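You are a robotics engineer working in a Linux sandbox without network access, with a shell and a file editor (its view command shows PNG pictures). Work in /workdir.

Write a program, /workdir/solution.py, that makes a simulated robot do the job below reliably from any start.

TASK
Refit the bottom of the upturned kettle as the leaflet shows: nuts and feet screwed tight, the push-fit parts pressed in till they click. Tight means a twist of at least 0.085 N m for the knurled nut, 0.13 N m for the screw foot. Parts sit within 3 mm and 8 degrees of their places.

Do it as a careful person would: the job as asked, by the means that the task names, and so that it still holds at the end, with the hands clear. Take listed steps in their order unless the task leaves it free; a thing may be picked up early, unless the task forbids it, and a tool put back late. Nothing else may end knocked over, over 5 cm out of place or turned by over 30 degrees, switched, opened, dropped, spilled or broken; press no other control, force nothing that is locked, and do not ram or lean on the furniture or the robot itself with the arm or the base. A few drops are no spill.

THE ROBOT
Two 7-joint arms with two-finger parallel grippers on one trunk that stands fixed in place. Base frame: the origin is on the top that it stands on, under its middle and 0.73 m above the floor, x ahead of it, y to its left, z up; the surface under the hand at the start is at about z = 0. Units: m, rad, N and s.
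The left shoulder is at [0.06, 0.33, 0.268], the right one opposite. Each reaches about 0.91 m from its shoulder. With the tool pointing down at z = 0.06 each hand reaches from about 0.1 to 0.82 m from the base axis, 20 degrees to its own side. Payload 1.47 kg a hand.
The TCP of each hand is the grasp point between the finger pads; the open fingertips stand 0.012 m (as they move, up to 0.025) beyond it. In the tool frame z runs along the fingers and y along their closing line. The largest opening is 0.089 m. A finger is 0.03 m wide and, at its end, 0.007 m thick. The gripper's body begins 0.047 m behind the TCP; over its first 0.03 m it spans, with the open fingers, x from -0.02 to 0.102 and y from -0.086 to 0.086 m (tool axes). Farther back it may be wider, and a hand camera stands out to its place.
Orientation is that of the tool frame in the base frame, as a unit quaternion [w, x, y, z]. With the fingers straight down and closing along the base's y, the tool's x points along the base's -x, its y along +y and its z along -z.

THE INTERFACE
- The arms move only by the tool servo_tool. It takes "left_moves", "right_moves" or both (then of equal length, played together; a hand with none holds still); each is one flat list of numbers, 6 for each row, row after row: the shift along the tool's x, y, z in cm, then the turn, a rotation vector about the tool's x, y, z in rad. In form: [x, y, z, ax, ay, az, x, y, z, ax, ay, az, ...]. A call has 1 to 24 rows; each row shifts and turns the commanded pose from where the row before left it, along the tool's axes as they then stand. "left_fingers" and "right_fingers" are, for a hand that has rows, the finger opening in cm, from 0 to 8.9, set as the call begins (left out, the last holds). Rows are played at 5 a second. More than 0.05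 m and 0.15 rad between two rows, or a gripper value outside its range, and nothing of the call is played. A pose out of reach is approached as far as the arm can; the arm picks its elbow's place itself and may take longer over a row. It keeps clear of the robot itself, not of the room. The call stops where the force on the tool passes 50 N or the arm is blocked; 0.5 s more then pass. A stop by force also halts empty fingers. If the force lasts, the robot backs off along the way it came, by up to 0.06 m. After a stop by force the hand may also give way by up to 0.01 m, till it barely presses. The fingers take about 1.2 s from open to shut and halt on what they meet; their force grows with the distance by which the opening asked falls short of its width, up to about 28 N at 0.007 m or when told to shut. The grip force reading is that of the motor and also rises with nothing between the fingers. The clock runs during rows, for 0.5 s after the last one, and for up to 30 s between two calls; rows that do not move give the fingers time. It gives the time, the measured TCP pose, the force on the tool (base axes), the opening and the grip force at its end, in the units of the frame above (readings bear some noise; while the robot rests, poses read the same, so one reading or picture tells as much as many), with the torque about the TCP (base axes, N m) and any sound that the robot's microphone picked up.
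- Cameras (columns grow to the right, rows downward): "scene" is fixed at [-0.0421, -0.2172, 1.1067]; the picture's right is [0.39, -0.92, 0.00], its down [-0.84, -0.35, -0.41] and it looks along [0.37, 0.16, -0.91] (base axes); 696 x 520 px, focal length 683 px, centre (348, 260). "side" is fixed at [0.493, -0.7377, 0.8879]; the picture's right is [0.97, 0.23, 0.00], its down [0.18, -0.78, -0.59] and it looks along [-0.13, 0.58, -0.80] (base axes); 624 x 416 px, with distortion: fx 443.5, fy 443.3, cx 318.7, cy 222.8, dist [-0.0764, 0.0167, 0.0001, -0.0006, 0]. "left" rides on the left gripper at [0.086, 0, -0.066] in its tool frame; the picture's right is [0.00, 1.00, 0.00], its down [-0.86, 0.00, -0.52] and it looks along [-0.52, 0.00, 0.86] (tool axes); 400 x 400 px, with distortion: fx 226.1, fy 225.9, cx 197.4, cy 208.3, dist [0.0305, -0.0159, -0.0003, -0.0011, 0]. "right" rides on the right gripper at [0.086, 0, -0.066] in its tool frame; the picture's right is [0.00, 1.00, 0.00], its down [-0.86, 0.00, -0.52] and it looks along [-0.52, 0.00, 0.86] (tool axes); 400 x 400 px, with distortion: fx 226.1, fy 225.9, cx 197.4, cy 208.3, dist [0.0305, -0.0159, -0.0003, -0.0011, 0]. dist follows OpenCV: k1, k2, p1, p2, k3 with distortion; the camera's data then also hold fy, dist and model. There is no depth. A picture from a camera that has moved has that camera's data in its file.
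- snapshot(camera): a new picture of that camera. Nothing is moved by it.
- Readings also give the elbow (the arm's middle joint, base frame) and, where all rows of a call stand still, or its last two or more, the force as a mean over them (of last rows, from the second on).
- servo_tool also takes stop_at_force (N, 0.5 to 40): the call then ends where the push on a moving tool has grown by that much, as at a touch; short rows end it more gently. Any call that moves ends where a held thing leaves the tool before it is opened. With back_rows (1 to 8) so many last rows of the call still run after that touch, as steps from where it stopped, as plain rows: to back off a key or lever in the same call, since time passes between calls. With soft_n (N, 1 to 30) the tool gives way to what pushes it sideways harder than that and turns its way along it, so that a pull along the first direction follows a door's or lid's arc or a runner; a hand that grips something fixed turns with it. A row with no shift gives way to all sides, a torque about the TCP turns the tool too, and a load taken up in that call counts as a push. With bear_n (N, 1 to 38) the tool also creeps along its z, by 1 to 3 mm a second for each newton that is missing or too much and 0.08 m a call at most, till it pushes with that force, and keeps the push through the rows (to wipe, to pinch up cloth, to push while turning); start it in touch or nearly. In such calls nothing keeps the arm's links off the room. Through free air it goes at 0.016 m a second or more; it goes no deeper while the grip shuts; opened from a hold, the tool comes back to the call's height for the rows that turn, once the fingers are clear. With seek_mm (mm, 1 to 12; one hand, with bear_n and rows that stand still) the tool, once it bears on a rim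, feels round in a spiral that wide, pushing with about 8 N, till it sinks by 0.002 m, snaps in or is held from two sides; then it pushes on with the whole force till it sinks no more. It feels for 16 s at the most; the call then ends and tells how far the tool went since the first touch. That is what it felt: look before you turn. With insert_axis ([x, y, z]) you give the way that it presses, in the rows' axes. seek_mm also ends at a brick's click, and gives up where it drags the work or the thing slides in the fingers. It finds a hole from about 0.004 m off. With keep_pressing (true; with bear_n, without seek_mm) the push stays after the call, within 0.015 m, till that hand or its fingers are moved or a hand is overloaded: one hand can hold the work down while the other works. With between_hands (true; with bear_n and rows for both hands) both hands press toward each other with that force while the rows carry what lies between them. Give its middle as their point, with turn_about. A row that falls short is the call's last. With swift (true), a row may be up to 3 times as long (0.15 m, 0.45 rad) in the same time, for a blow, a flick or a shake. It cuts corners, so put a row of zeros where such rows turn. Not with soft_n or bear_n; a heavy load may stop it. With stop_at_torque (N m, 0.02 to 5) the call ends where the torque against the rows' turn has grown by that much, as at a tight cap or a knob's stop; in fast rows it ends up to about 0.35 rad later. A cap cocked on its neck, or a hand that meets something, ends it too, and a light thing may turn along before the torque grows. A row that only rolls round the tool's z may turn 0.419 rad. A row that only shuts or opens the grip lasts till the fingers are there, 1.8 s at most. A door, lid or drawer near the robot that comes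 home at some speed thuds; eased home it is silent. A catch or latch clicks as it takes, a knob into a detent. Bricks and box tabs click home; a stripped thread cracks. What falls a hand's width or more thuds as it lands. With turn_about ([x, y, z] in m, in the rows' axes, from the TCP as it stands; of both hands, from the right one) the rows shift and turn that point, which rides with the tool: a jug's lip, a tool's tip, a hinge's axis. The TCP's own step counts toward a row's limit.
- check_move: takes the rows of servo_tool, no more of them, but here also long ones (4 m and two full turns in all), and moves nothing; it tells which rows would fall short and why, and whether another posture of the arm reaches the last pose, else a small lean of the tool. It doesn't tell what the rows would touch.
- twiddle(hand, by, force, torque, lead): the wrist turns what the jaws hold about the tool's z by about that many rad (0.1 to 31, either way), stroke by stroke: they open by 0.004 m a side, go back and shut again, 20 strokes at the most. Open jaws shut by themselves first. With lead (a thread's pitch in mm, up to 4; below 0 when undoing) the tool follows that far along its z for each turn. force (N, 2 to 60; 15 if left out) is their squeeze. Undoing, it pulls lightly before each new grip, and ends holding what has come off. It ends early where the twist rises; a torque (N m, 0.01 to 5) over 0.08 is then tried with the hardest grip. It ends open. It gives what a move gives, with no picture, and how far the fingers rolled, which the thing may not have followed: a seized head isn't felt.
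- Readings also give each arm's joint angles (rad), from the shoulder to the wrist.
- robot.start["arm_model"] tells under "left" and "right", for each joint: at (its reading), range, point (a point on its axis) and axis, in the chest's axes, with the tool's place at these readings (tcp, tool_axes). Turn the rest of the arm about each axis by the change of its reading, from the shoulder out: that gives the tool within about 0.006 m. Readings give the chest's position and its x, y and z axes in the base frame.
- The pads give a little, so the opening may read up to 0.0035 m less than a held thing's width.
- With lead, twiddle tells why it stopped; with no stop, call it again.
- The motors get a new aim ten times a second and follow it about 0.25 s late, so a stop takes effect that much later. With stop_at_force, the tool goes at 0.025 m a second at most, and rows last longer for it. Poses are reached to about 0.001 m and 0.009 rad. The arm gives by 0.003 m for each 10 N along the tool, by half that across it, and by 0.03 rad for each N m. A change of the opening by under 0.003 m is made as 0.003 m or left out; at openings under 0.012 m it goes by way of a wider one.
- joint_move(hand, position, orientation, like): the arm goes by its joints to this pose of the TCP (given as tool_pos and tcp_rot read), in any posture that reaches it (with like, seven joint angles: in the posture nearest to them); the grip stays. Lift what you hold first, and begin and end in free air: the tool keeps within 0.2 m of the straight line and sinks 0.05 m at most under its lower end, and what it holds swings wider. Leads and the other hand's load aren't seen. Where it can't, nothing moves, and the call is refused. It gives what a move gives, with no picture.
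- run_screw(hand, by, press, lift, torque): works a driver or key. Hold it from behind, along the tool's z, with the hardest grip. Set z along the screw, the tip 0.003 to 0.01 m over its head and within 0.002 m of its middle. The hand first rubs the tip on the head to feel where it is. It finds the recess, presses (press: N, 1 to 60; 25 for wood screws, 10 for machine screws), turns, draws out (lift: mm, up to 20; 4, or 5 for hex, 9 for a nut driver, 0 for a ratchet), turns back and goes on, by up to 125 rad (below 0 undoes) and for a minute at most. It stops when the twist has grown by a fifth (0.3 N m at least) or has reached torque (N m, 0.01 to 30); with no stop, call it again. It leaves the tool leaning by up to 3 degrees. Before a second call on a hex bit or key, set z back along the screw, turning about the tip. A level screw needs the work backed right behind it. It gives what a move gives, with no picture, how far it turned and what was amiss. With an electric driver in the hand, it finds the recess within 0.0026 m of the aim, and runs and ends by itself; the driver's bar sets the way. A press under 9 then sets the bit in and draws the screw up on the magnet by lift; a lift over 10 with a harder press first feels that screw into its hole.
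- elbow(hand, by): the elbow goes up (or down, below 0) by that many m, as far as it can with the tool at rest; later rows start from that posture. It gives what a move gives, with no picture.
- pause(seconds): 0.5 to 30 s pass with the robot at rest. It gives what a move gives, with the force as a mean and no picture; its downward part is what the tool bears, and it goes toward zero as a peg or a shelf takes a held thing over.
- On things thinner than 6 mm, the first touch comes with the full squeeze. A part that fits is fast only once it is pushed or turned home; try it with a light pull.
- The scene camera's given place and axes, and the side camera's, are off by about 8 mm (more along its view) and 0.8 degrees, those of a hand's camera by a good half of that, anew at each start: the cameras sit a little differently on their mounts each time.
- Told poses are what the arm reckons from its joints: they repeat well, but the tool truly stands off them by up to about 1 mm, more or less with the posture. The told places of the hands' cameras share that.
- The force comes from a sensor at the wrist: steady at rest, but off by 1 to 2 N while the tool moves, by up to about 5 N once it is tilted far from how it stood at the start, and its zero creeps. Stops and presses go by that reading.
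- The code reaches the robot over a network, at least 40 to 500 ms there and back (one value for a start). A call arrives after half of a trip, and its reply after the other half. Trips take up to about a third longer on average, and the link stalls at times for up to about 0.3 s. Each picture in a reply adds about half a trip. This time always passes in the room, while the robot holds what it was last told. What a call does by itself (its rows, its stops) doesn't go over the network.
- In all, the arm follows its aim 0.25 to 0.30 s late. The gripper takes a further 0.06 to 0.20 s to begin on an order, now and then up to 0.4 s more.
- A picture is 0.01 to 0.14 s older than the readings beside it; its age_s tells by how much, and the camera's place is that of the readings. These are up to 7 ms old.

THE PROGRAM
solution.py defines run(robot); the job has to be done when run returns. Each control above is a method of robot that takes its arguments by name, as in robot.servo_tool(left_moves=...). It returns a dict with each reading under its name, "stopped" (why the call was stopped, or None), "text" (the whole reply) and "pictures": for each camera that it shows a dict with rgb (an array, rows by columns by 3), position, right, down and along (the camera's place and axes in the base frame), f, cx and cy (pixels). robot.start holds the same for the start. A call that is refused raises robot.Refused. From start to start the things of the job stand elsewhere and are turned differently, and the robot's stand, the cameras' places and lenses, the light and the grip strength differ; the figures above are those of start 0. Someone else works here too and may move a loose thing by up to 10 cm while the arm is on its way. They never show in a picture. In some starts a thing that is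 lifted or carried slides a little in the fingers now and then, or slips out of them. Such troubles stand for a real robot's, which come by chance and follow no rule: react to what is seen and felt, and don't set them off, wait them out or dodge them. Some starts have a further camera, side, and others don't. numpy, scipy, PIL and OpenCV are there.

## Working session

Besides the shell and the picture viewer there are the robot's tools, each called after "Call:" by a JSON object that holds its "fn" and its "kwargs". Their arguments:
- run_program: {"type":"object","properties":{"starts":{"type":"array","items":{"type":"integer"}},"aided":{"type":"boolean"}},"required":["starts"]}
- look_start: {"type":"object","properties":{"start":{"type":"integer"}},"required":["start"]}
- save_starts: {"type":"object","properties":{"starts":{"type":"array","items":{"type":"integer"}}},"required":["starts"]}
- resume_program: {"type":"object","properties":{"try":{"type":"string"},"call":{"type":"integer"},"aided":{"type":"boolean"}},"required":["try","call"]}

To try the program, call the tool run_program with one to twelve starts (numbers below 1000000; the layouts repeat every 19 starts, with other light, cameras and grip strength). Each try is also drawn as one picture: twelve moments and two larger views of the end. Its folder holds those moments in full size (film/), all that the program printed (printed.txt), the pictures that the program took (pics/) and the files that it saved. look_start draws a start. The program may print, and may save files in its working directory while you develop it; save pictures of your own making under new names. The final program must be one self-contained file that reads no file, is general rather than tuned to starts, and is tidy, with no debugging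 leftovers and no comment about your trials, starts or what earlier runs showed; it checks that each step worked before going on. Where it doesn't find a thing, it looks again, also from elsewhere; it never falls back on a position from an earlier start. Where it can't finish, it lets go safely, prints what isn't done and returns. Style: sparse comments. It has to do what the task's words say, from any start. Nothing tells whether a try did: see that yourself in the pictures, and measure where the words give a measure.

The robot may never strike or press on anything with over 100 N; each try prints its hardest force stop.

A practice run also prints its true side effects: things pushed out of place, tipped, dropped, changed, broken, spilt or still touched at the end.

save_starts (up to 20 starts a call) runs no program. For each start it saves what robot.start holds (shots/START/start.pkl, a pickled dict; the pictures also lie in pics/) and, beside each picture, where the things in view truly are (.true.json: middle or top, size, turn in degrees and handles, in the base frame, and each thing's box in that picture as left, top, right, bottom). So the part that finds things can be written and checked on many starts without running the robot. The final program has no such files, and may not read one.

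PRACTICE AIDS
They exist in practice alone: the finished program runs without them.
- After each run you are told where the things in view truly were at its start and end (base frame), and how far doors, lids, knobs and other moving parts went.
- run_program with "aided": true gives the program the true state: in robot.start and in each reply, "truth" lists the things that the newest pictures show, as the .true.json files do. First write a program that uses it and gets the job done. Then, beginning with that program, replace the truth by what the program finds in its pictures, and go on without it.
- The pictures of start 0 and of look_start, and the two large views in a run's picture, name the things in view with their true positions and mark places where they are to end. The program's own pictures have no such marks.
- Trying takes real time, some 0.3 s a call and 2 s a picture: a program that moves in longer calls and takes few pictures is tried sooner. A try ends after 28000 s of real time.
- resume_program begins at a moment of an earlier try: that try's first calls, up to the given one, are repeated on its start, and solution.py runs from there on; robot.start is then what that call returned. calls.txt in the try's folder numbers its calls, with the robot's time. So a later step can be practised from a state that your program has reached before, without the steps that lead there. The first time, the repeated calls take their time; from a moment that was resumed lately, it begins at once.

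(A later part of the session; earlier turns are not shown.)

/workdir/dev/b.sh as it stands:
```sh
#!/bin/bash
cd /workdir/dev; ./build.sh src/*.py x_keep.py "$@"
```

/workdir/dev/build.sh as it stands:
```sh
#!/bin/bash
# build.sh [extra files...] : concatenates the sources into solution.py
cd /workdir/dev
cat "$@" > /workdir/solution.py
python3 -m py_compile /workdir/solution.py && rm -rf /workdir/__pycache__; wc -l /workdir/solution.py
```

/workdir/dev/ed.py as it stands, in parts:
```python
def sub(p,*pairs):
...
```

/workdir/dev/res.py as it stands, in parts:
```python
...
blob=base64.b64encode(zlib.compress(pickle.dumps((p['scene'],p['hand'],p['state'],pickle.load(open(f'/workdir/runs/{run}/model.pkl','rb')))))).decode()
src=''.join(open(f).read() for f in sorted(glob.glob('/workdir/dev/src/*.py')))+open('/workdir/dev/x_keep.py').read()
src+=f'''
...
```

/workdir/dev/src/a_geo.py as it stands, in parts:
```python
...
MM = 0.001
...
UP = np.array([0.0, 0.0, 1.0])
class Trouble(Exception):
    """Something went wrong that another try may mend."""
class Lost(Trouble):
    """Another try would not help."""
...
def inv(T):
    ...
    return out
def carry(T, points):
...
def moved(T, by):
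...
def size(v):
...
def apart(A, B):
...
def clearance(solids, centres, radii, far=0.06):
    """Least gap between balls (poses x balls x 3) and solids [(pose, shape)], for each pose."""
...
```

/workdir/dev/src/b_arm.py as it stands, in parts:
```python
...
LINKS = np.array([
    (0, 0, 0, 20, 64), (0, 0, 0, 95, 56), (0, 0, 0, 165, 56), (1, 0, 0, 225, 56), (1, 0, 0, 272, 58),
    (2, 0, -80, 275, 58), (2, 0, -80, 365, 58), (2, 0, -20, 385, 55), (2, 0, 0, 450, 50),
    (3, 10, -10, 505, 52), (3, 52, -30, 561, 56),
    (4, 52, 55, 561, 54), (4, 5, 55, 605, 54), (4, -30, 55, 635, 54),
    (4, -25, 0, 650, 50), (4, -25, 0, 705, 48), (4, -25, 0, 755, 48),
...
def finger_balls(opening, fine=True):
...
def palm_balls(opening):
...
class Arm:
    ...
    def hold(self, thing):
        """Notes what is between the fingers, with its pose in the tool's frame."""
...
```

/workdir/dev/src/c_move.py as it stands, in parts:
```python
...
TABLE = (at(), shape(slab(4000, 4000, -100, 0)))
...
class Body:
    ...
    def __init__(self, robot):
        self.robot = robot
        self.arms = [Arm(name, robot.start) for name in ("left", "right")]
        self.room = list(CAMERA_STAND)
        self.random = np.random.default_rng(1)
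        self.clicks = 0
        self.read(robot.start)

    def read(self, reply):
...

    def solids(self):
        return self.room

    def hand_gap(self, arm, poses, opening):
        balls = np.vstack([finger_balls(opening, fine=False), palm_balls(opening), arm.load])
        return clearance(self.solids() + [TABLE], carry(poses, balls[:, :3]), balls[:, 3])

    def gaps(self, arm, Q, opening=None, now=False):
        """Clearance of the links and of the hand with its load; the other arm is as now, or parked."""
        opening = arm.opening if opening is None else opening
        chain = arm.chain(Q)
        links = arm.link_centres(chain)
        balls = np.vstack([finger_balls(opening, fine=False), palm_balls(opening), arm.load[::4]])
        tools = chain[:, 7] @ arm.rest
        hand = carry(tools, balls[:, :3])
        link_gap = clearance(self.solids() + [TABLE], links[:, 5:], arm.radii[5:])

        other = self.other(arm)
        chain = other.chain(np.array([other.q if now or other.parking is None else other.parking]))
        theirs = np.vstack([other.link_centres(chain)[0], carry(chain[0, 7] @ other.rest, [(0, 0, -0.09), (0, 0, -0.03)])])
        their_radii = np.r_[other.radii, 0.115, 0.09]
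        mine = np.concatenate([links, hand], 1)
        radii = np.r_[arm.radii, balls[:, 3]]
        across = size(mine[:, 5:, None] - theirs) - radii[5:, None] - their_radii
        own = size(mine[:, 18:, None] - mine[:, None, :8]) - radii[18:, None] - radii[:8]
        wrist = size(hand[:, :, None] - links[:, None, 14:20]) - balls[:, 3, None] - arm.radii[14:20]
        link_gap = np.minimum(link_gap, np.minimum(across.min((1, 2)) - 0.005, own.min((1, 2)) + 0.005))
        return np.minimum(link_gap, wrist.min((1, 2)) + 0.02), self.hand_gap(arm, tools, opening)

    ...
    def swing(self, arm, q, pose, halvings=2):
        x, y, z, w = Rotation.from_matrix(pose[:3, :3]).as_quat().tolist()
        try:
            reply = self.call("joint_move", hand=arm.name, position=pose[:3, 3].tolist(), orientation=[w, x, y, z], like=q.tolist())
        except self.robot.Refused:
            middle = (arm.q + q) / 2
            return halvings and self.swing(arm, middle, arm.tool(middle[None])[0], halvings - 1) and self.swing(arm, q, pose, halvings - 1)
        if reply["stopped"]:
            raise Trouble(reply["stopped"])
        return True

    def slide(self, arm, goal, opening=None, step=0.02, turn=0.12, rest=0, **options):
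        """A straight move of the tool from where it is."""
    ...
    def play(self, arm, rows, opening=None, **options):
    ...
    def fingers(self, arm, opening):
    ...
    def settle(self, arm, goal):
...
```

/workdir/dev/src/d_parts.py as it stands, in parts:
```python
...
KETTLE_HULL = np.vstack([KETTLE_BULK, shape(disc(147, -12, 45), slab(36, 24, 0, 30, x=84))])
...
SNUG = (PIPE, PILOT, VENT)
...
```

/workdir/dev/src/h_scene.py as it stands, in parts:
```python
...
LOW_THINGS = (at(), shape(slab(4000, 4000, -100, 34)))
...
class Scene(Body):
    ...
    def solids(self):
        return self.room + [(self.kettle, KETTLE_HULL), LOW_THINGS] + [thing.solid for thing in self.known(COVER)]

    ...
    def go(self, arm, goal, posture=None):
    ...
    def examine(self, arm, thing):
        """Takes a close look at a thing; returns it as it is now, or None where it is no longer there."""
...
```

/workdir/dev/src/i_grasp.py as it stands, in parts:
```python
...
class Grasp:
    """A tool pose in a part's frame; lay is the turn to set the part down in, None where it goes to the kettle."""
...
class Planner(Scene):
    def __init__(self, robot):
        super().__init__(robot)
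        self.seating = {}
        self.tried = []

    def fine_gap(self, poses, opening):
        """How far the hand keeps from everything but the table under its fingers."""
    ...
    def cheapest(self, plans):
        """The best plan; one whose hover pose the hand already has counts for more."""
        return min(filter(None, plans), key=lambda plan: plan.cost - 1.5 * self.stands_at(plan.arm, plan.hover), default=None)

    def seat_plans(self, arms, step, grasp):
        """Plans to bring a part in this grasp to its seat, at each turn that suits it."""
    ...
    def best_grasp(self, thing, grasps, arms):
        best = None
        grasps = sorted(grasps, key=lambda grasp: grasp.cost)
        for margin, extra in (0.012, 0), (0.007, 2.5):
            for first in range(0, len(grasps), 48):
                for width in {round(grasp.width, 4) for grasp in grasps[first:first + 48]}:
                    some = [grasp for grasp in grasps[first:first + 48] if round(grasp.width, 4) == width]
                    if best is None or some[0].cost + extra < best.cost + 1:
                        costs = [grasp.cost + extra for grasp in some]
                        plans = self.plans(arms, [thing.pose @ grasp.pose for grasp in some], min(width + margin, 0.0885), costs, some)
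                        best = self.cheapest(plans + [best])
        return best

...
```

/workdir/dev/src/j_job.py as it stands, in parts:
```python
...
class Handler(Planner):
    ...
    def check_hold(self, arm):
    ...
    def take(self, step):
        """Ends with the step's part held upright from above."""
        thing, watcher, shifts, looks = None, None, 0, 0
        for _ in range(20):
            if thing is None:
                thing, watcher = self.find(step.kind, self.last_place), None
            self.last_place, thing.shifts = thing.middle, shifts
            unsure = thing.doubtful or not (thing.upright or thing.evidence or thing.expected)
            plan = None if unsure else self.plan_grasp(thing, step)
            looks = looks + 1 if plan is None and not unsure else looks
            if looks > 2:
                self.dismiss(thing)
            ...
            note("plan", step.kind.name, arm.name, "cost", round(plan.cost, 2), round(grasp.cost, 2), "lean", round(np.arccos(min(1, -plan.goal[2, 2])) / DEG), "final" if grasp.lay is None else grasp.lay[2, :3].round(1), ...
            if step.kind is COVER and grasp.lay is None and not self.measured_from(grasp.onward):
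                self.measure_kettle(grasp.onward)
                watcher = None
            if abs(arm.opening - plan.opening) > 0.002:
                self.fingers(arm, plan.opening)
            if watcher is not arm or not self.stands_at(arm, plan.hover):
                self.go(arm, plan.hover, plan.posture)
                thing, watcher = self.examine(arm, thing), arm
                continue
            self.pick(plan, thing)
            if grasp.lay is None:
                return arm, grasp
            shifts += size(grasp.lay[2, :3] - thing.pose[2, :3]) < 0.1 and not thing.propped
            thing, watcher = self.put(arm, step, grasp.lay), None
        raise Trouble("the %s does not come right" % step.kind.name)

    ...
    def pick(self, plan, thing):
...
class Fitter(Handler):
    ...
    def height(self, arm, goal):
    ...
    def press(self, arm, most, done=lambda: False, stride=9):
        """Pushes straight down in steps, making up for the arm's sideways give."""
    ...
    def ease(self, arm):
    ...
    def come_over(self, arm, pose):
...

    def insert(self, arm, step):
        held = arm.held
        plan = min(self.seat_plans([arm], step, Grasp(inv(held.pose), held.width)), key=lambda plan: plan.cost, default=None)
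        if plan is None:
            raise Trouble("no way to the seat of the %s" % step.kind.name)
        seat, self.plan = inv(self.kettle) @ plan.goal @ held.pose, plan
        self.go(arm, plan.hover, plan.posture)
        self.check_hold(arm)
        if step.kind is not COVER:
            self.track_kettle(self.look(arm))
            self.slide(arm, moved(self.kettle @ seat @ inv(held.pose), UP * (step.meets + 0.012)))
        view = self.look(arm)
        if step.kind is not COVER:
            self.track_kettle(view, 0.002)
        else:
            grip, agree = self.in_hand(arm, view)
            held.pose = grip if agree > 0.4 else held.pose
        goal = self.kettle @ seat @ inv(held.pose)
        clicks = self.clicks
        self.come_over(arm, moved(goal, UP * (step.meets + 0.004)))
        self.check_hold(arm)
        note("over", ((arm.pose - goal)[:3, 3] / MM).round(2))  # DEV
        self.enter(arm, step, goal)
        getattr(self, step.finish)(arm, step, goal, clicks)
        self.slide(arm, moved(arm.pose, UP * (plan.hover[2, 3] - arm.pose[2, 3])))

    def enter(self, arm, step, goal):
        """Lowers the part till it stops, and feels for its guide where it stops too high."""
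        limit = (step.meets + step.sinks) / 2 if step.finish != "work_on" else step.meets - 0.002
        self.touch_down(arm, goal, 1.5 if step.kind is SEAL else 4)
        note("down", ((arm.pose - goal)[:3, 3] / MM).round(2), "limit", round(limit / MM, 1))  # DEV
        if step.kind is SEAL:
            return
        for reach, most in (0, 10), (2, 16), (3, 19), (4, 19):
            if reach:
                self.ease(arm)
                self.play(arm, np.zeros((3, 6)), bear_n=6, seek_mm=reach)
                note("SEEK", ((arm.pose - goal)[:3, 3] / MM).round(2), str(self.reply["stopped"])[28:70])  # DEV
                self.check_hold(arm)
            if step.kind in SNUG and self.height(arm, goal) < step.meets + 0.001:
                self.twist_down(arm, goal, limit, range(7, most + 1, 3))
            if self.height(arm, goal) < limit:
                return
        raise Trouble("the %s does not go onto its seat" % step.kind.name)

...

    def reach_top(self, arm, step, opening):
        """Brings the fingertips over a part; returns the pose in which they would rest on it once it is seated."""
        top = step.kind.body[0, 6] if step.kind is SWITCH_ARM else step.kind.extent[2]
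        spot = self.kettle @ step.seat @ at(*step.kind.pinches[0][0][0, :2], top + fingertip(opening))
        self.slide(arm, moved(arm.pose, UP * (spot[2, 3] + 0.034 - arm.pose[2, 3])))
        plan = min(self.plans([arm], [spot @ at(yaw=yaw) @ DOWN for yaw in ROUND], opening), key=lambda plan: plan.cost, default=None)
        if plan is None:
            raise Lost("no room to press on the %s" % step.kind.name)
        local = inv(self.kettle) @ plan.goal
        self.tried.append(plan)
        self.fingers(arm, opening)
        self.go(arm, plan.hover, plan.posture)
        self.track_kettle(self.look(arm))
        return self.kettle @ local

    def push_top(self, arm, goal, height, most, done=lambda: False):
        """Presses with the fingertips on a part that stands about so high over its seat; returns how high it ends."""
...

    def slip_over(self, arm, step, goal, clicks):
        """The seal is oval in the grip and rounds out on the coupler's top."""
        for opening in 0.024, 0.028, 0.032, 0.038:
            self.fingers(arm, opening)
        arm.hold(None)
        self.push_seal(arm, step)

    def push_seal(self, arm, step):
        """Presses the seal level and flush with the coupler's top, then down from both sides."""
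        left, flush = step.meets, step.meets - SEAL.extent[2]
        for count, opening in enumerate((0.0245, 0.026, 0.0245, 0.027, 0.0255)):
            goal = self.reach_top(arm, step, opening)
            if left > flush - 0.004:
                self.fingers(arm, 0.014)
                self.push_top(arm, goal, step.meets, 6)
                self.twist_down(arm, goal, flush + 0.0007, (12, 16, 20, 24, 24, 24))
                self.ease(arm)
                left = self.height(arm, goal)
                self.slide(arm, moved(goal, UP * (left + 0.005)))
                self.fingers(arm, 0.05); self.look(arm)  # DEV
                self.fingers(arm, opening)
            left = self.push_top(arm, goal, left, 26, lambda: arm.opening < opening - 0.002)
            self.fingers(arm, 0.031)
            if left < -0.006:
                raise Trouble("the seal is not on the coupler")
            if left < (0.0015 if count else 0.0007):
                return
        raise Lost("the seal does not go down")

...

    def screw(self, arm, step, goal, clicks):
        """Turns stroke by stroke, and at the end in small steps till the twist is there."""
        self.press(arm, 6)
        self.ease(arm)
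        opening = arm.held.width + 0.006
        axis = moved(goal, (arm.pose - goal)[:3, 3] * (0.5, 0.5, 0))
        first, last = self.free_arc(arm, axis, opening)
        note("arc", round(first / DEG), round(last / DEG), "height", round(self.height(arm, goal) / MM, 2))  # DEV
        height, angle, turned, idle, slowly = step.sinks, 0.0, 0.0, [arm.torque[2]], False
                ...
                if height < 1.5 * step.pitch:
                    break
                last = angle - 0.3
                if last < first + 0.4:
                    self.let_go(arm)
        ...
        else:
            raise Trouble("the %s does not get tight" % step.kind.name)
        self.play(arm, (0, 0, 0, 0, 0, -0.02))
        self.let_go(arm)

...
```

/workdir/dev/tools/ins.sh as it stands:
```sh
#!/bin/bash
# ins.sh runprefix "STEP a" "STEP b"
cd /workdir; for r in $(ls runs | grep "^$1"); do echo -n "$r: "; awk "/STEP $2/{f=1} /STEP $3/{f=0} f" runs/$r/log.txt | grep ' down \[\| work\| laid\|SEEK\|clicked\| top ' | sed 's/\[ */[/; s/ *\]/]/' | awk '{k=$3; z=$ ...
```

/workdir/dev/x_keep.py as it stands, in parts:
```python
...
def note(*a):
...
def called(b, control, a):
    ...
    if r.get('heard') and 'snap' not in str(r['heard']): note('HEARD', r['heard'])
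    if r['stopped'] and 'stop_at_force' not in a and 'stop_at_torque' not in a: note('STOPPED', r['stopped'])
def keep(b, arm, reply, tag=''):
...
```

View /tmp/a.png

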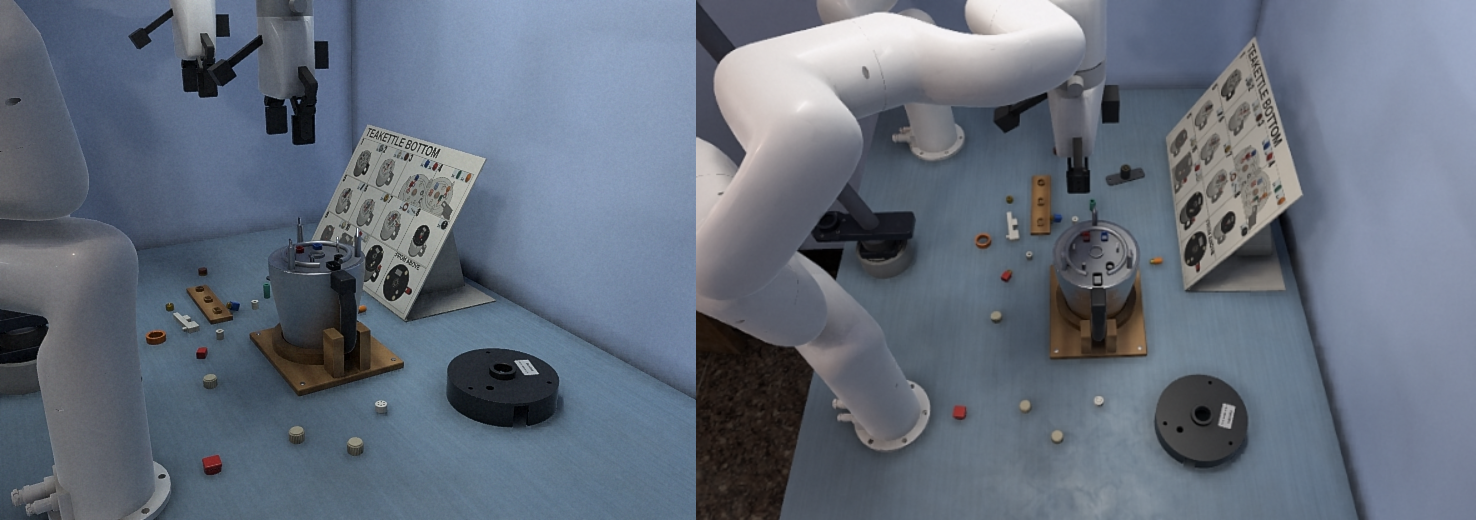

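```bash
cd /workdir && /tmp/ins.sh 039 "steam" "pilot" | grep -v ": $"; /tmp/ins.sh 039_start[45] "coupler" "switch" | grep -v ": $"; cat > /tmp/e.py <<'E'
import sys;sys.path.insert(0,'dev')
from ed import sub
sub('c_move.py',
 ("        self.clicks = 0\n","        self.clicks = self.knocks = 0\n"),
 (("    def solids(self):","    def gaps(self"),'''    def solids(self):
        return [TABLE]

    def hand_gap(self, arm, poses, opening):
        balls = np.vstack([finger_balls(opening, fine=False), palm_balls(opening), arm.load])
        return clearance(self.room + self.solids(), carry(poses, balls[:, :3]), balls[:, 3])

'''),
 ("        link_gap = clearance(self.solids() + [TABLE], links[:, 5:], arm.radii[5:])\n",
  "        wary = arm.radii + (0.012 + 0.008 * self.knocks) * np.isin(LINKS[:, 0], (3, 4, 5))\n"
  "        link_gap = np.minimum(clearance(self.room, links[:, 5:], wary[5:]), clearance(self.solids(), links[:, 5:], arm.radii[5:]))\n"),
 ('''        if reply["stopped"]:
            raise Trouble(reply["stopped"])
''','''        if reply["stopped"]:
            self.knocks += 2 if "force" in reply["stopped"] else "blocked" in reply["stopped"]
            raise (Lost if self.knocks > 3 else Trouble)(reply["stopped"])
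'''))
sub('h_scene.py',
 ("        return self.room + [(self.kettle, KETTLE_HULL), LOW_THINGS] + ","        return [(self.kettle, KETTLE_HULL), LOW_THINGS] + "))
sub('i_grasp.py',
 ("        self.tried = []\n","        self.tried = []\n        self.stay = 1.5\n"),
 ("plan.cost - 1.5 * self.stands_at","plan.cost - self.stay * self.stands_at"),
 ("< best.cost + 1:","< best.cost + self.stay - 0.5:"))
sub('j_job.py',
 ("        thing, watcher, shifts, looks = None, None, 0, 0\n        for _ in range(20):","        thing, watcher, shifts, looks, hovers = None, None, 0, 0, 0\n        for _ in range(24):\n            self.stay = 1.5 * max(hovers, 1)"),
 ("                thing, watcher = self.examine(arm, thing), arm\n","                thing, watcher, hovers = self.examine(arm, thing), arm, hovers + 1\n"),
 ("            self.pick(plan, thing)\n","            self.stay, hovers = 1.5, 0\n            self.pick(plan, thing)\n"),
 (("    def insert(self","        seat, self.plan"),'''    def seat_plan(self, arm, step, held):
        plans = self.seat_plans([arm], step, Grasp(inv(held.pose), held.width))
        if not plans:
            raise Trouble("no way to the seat of the %s" % step.kind.name)
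        return min(plans, key=lambda plan: plan.cost)

    def insert(self, arm, step):
        held = arm.held
        plan = self.seat_plan(arm, step, held)
'''),
 ("        clicks = self.clicks\n        self.come_over","        self.clicks = 0\n        self.come_over"),
 ("getattr(self, step.finish)(arm, step, goal, clicks)","getattr(self, step.finish)(arm, step, goal)"),
 (("            if self.height(arm, goal) < limit:\n                return\n","    def reach_top"),'''            if self.height(arm, goal) < limit or self.clicks:
                return
        if self.draws_off(arm, step):
            raise Trouble("the %s does not go onto its seat" % step.kind.name)

    def wiggle(self, arm, down, turn=0.1):
        self.play(arm, [(0, 0, 25 * down, 0, 0, way * turn) for way in (1, -1, -1, 1)])

    def twist_down(self, arm, goal, height, forces, turn=0.1):
        """Works a snug round part down to a height."""
        for most in forces:
            if self.height(arm, goal) < height or self.clicks:
                return
            self.press(arm, most)
            note("work", most, ((arm.pose - goal)[:3, 3] / MM).round(2), (arm.force - self.zero).round(1))  # DEV
            if self.height(arm, goal) > height and not self.clicks:
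                self.wiggle(arm, 0.0007, turn)

    def let_go(self, arm):
        self.ease(arm)
        self.fingers(arm, arm.held.width + 0.006)
        arm.hold(None)

    def draws_off(self, arm, step):
        """Draws the held part off its guide. The kettle is light, so a part that sticks is set back instead."""
        self.ease(arm)
        low = arm.pose
        for rise in np.arange(0.004, step.meets + 0.01, 0.005):
            self.slide(arm, moved(low, UP * rise), step=0.002, rest=3)
            note("draw", round(rise / MM), (arm.force - self.zero).round(1))  # DEV
            if (arm.force - self.zero)[2] < -2:
                self.slide(arm, low, step=0.002)
                return False
        return True

    def take_back(self, arm, step, fault):
        if self.draws_off(arm, step):
            raise Trouble("the %s %s" % (step.kind.name, fault))
        self.let_go(arm)
        raise Lost("the %s %s, and sticks" % (step.kind.name, fault))

    def regrip(self, arm, step, held, height):
        """Takes hold again of a part that stands so high over its seat; returns the tool's pose at the seat."""
        self.slide(arm, moved(arm.pose, UP * 0.03))
        self.fingers(arm, held.width + 0.007)
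        plan = self.seat_plan(arm, step, held)
        self.go(arm, plan.hover, plan.posture)
        grip = moved(plan.goal, UP * max(height, 0))
        if self.slide(arm, grip, step=0.005, stop_at_force=5)["stopped"] and apart(arm.pose, grip) > 0.002:
            raise Lost("the %s stands askew" % step.kind.name)
        self.come_over(arm, grip)
        self.fingers(arm, 0)
        arm.hold(held)
        self.check_hold(arm)
        return plan.goal

    def lay(self, arm, step, goal):
        self.press(arm, 7)
        note("laid", ((arm.pose - goal)[:3, 3] / MM).round(2), self.clicks)  # DEV
        if self.height(arm, goal) > 0.002:
            self.take_back(arm, step, "stays too high")
        self.let_go(arm)

    def work_on(self, arm, step, goal):
        """The pipe may catch on the heater beside it, and is then tried further inward.
        Under a harder push the pads may slide, so its top is felt afterwards."""
        held, inward = arm.held, (self.kettle - goal)[:3, 3] * (1, 1, 0)
        for _ in range(3):
            for shift, most in (0, 9), (0.7, 12), (1.2, 15), (1.6, 18):
                if shift:
                    self.ease(arm)
                    self.wiggle(arm, -0.002)
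                    self.settle(arm, moved(goal, UP * self.height(arm, goal) + inward / size(inward) * shift * MM))
                self.twist_down(arm, goal, 0.0015, range(6, most + 1, 3))
                if self.height(arm, goal) < 0.0015:
                    self.press(arm, 22)
                    break
            note("laid", ((arm.pose - goal)[:3, 3] / MM).round(2), self.clicks)  # DEV
            self.let_go(arm)
            left = 0 if most < 15 else self.push_top(arm, self.reach_top(arm, step, 0), step.meets, 6)
            if abs(left) < 0.0018:
                return
            goal = self.regrip(arm, step, held, left)
        self.take_back(arm, step, "stays too high")

    def click(self, arm, step, goal):
        held = arm.held
        self.press(arm, 33, lambda: self.clicks or self.height(arm, goal) < -0.003)
        note("clicked", self.clicks, ((arm.pose - goal)[:3, 3] / MM).round(2), (arm.force - self.zero).round(1))  # DEV
        self.let_go(arm)
        for most in 40, 44:
            if not self.clicks:
                left = self.push_top(arm, self.reach_top(arm, step, 0), step.meets, most, lambda: self.clicks)
        if not self.clicks:
            self.twist_down(arm, self.regrip(arm, step, held, left), -0.002, range(8, 30, 4), 0.1 * (step.kind in SNUG))
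            if not self.clicks:
                self.take_back(arm, step, "does not click")
            self.let_go(arm)

'''),
 ("def slip_over(self, arm, step, goal, clicks)","def slip_over(self, arm, step, goal)"),
 ("def screw(self, arm, step, goal, clicks)","def screw(self, arm, step, goal)"),
 ('''                self.push_top(arm, goal, step.meets, 6)
                self.twist_down(arm, goal, flush + 0.0007, (12, 16, 20, 24, 24, 24))
''','''                self.push_top(arm, goal, step.meets, 0)
                self.twist_down(arm, goal, flush + 0.001, (4, 5, 6, 7, 8, 10, 13, 16, 20, 24), 0.35)
'''),
 ("            self.fingers(arm, 0.031)\n","            self.fingers(arm, 0.037)\n"),
 ('''            raise Trouble("the %s does not get tight" % step.kind.name)
''','''            self.take_back(arm, step, "does not get tight")
'''))
t=open('dev/x_keep.py').read().replace("note('STOPPED', r['stopped'])","note('STOPPED', r['stopped'], arm.q.round(3).tolist(), np.round(a.get('like', 0), 3).tolist())");open('dev/x_keep.py','w').write(t)
E
python3 /tmp/e.py; dev/b.sh; grep -n "solids()" dev/src/*.py; cat /tmp/p2.py
```

```text
039_start45: d:-0.5 l:-0.6 
039_start46: d:8.4 w6:-1.1 l:-1.2 
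039_start55: d:9. w6:-0.8 l:-0.9 
039_start45: d:24.2 t:21.64 tp:21.14 w12:20.54 w16:18.44 w20:14.04 t:14.54 tp:0.14 
039_start46: d:24.4 t:22.54 tp:22.24 w12:18.74 w16:14.14 t:14.34 tp:0.14 
039_start55: d:24.6 t:23.74 tp:22.34 w12:20.64 w16:18.04 t:14.84 tp:-0.36 
2269 /workdir/solution.py
dev/src/c_move.py:48:        return clearance(self.room + self.solids(), carry(poses, balls[:, :3]), balls[:, 3])
dev/src/c_move.py:59:        link_gap = np.minimum(clearance(self.room, links[:, 5:], wary[5:]), clearance(self.solids(), links[:, 5:], arm.radii[5:]))
dev/src/h_scene.py:69:        view.robot = self.arm_solids() + [(self.other(arm).pose, shape(slab(150, 180, -160, 25, 35)))]
import sys;sys.path.insert(0,'/workdir/dev')
from lab import *
def setq(arm,q): arm.q=q;arm.pose=arm.tool(q[None])[0]
def mk(run):
    sc=scene_of(run)
    class R: pass
    r=R();r.start=sc['start'];b=Fitter(r);b.kettle,b.leaflet,b.walls,b.room=sc['kettle'],sc['leaflet'],sc['walls'],sc['room'];b.plan_parking()
    L=load(f'/tmp/loose_{run}.pkl');b.loose=[Thing(KN[n],T,t) for n,T,t in L[:-1]];b.bare=L[-1]
    for a in b.arms: setq(a,a.parking)
    return b
def sim(run):
    b=mk(run);print('==',run,show(b.kettle))
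    for step in STEPS:
        t0=time.time();out=[]
        try:
            thing=b.known(step.kind)[0];shifts=0
            others=[o.solid for o in b.loose if o is not thing and o.kind is not COVER]
            for _ in range(6):
                thing.shifts=shifts
                plan=b.plan_grasp(thing,step);arm,g=plan.arm,plan.tag
                out.append(f"{arm.name[0]} z{thing.pose[2,2]:.0f} c{plan.cost:.1f}/{g.cost:.1f} l{np.degrees(np.arccos(min(1,-plan.goal[2,2]))):.0f}")
                setq(b.other(arm),b.other(arm).parking);setq(arm,plan.posture)
                held=Thing(thing.kind,inv(g.pose),1);held.width=g.width;b.loose.remove(thing);arm.hold(held);arm.opening=g.width
                if g.lay is None: break
                shifts+=size(g.lay[2,:3]-thing.pose[2,:3])<.1
                p=b.plan_put(arm,step,g.lay);thing=p.tag
                out.append(f"put c{p.cost:.1f} d{(p.goal@held.pose-thing.pose)[2,3]*1000:.1f}");setq(arm,p.posture)
                arm.hold(None);b.loose.append(thing)
            else: raise Trouble('loop')
            p=min(b.seat_plans([arm],step,Grasp(inv(held.pose),held.width)),key=lambda p:p.cost,default=None)
            if p is None: raise Trouble('no seat')
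            way=b.route(arm,p.posture)
            if not len(way): pickle.dump((arm.name,arm.q,p.posture,arm.load,arm.opening,[(t.kind.name,t.pose) for t in b.loose]),open(f'/tmp/route_{run}.pkl','wb'))
            out.append(f'seat c{p.cost:.1f} legs {len(way)}');setq(arm,p.posture)
            if step.finish=='screw':
                q,ok=arm.solve(p.goal[None],p.posture[None]);setq(arm,q[0]);out.append('arc %s'%(b.free_arc(arm,p.goal,held.width+.006)/DEG).round());setq(arm,p.posture)
            arm.hold(None)
        except (Trouble,IndexError) as e:
            out.append('FAIL '+str(e))
            for a in b.arms:a.hold(None)
        b.fitted.append(step)
        if len(out)>6 or time.time()-t0>12 or 'FAIL' in str(out) or 'legs 0' in str(out) or (step.kind is NUT and 0): print(f'{step.kind.name:16s} {time.time()-t0:4.1f}s',' | '.join(out),flush=True)
if __name__=='__main__':
    for run in RUNS[int(sys.argv[1])::int(sys.argv[2])]: sim(run)
```

```bash
cd /workdir && ls && ls dev dev/src dev/tools && wc -l dev/src/*.py solution.py && cat dev/b.sh && ls /tmp/*.py /tmp/*.sh /tmp/*.pkl 2>/dev/null | head -60
```

```text
dev
pics
runs
shots
solution.py
start0
dev:
b.sh
build.sh
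c0.pkl
cal0.pkl
carve.py
ed.py
fake.py
fit0.py
geo.py
k0.pkl
k1.pkl
ket.pkl
lab.py
leaf.pkl
lib0.py
mont.py
ov.py
pfit.py
pr.sh
res.py
src
t1.py
t10.py
t11.py
t12.py
t2.py
t3.py
t4.py
t5.py
t6.py
t7.py
t8.py
t9.py
tools
vis.py
x1.py
x10.py
x11.py
x12.py
x13.py
x2.py
x3.py
x4.py
x5.py
x6.py
x7.py
x8.py
x9.py
x_common.py
x_keep.py
x_phys.py
x_seal.py

dev/src:
a_geo.py
b_arm.py
c_move.py
d_parts.py
e_see.py
f_find.py
g_spot.py
h_scene.py
i_grasp.py
j_job.py

dev/tools:
c1.py
c2.py
c3.py
cl.sh
d.py
d1.py
d2.py
d3.py
e.py
h1.py
h2.py
h3.py
ins.sh
lg.sh
m1.py
p1.py
p2.py
p3.py
q1.py
r1.py
r2.py
r3.py
r4.py
seeks.py
sl.py
t.py
t2.py
tt.py
z1.py
z2.py
   131 dev/src/a_geo.py
   123 dev/src/b_arm.py
   210 dev/src/c_move.py
   112 dev/src/d_parts.py
   251 dev/src/e_see.py
   132 dev/src/f_find.py
   227 dev/src/g_spot.py
   343 dev/src/h_scene.py
   224 dev/src/i_grasp.py
   487 dev/src/j_job.py
  2269 solution.py
  4509 total
#!/bin/bash
cd /workdir/dev; ./build.sh src/*.py x_keep.py "$@"
/tmp/c1.py
/tmp/c2.py
/tmp/c3.py
/tmp/cl.sh
/tmp/d.py
/tmp/d1.py
/tmp/d2.py
/tmp/d3.py
/tmp/e.py
/tmp/h1.py
/tmp/h2.py
/tmp/h3.py
/tmp/ins.sh
/tmp/lg.sh
/tmp/loose_032_start10.pkl
/tmp/loose_032_start12.pkl
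/tmp/loose_032_start14.pkl
/tmp/loose_032_start15.pkl
/tmp/loose_032_start16.pkl
/tmp/loose_032_start17.pkl
/tmp/loose_032_start18.pkl
/tmp/loose_032_start3.pkl
/tmp/loose_032_start4.pkl
/tmp/loose_032_start5.pkl
/tmp/loose_032_start7.pkl
/tmp/loose_032_start8.pkl
/tmp/m1.py
/tmp/p1.py
/tmp/p2.py
/tmp/p3.py
/tmp/q1.py
/tmp/r1.py
/tmp/r2.py
/tmp/r3.py
/tmp/r4.py
/tmp/route_032_start3.pkl
/tmp/route_032_start4.pkl
/tmp/route_032_start7.pkl
/tmp/sl.py
/tmp/t.py
/tmp/t2.py
/tmp/tt.py
/tmp/z1.py
/tmp/z2.py
```

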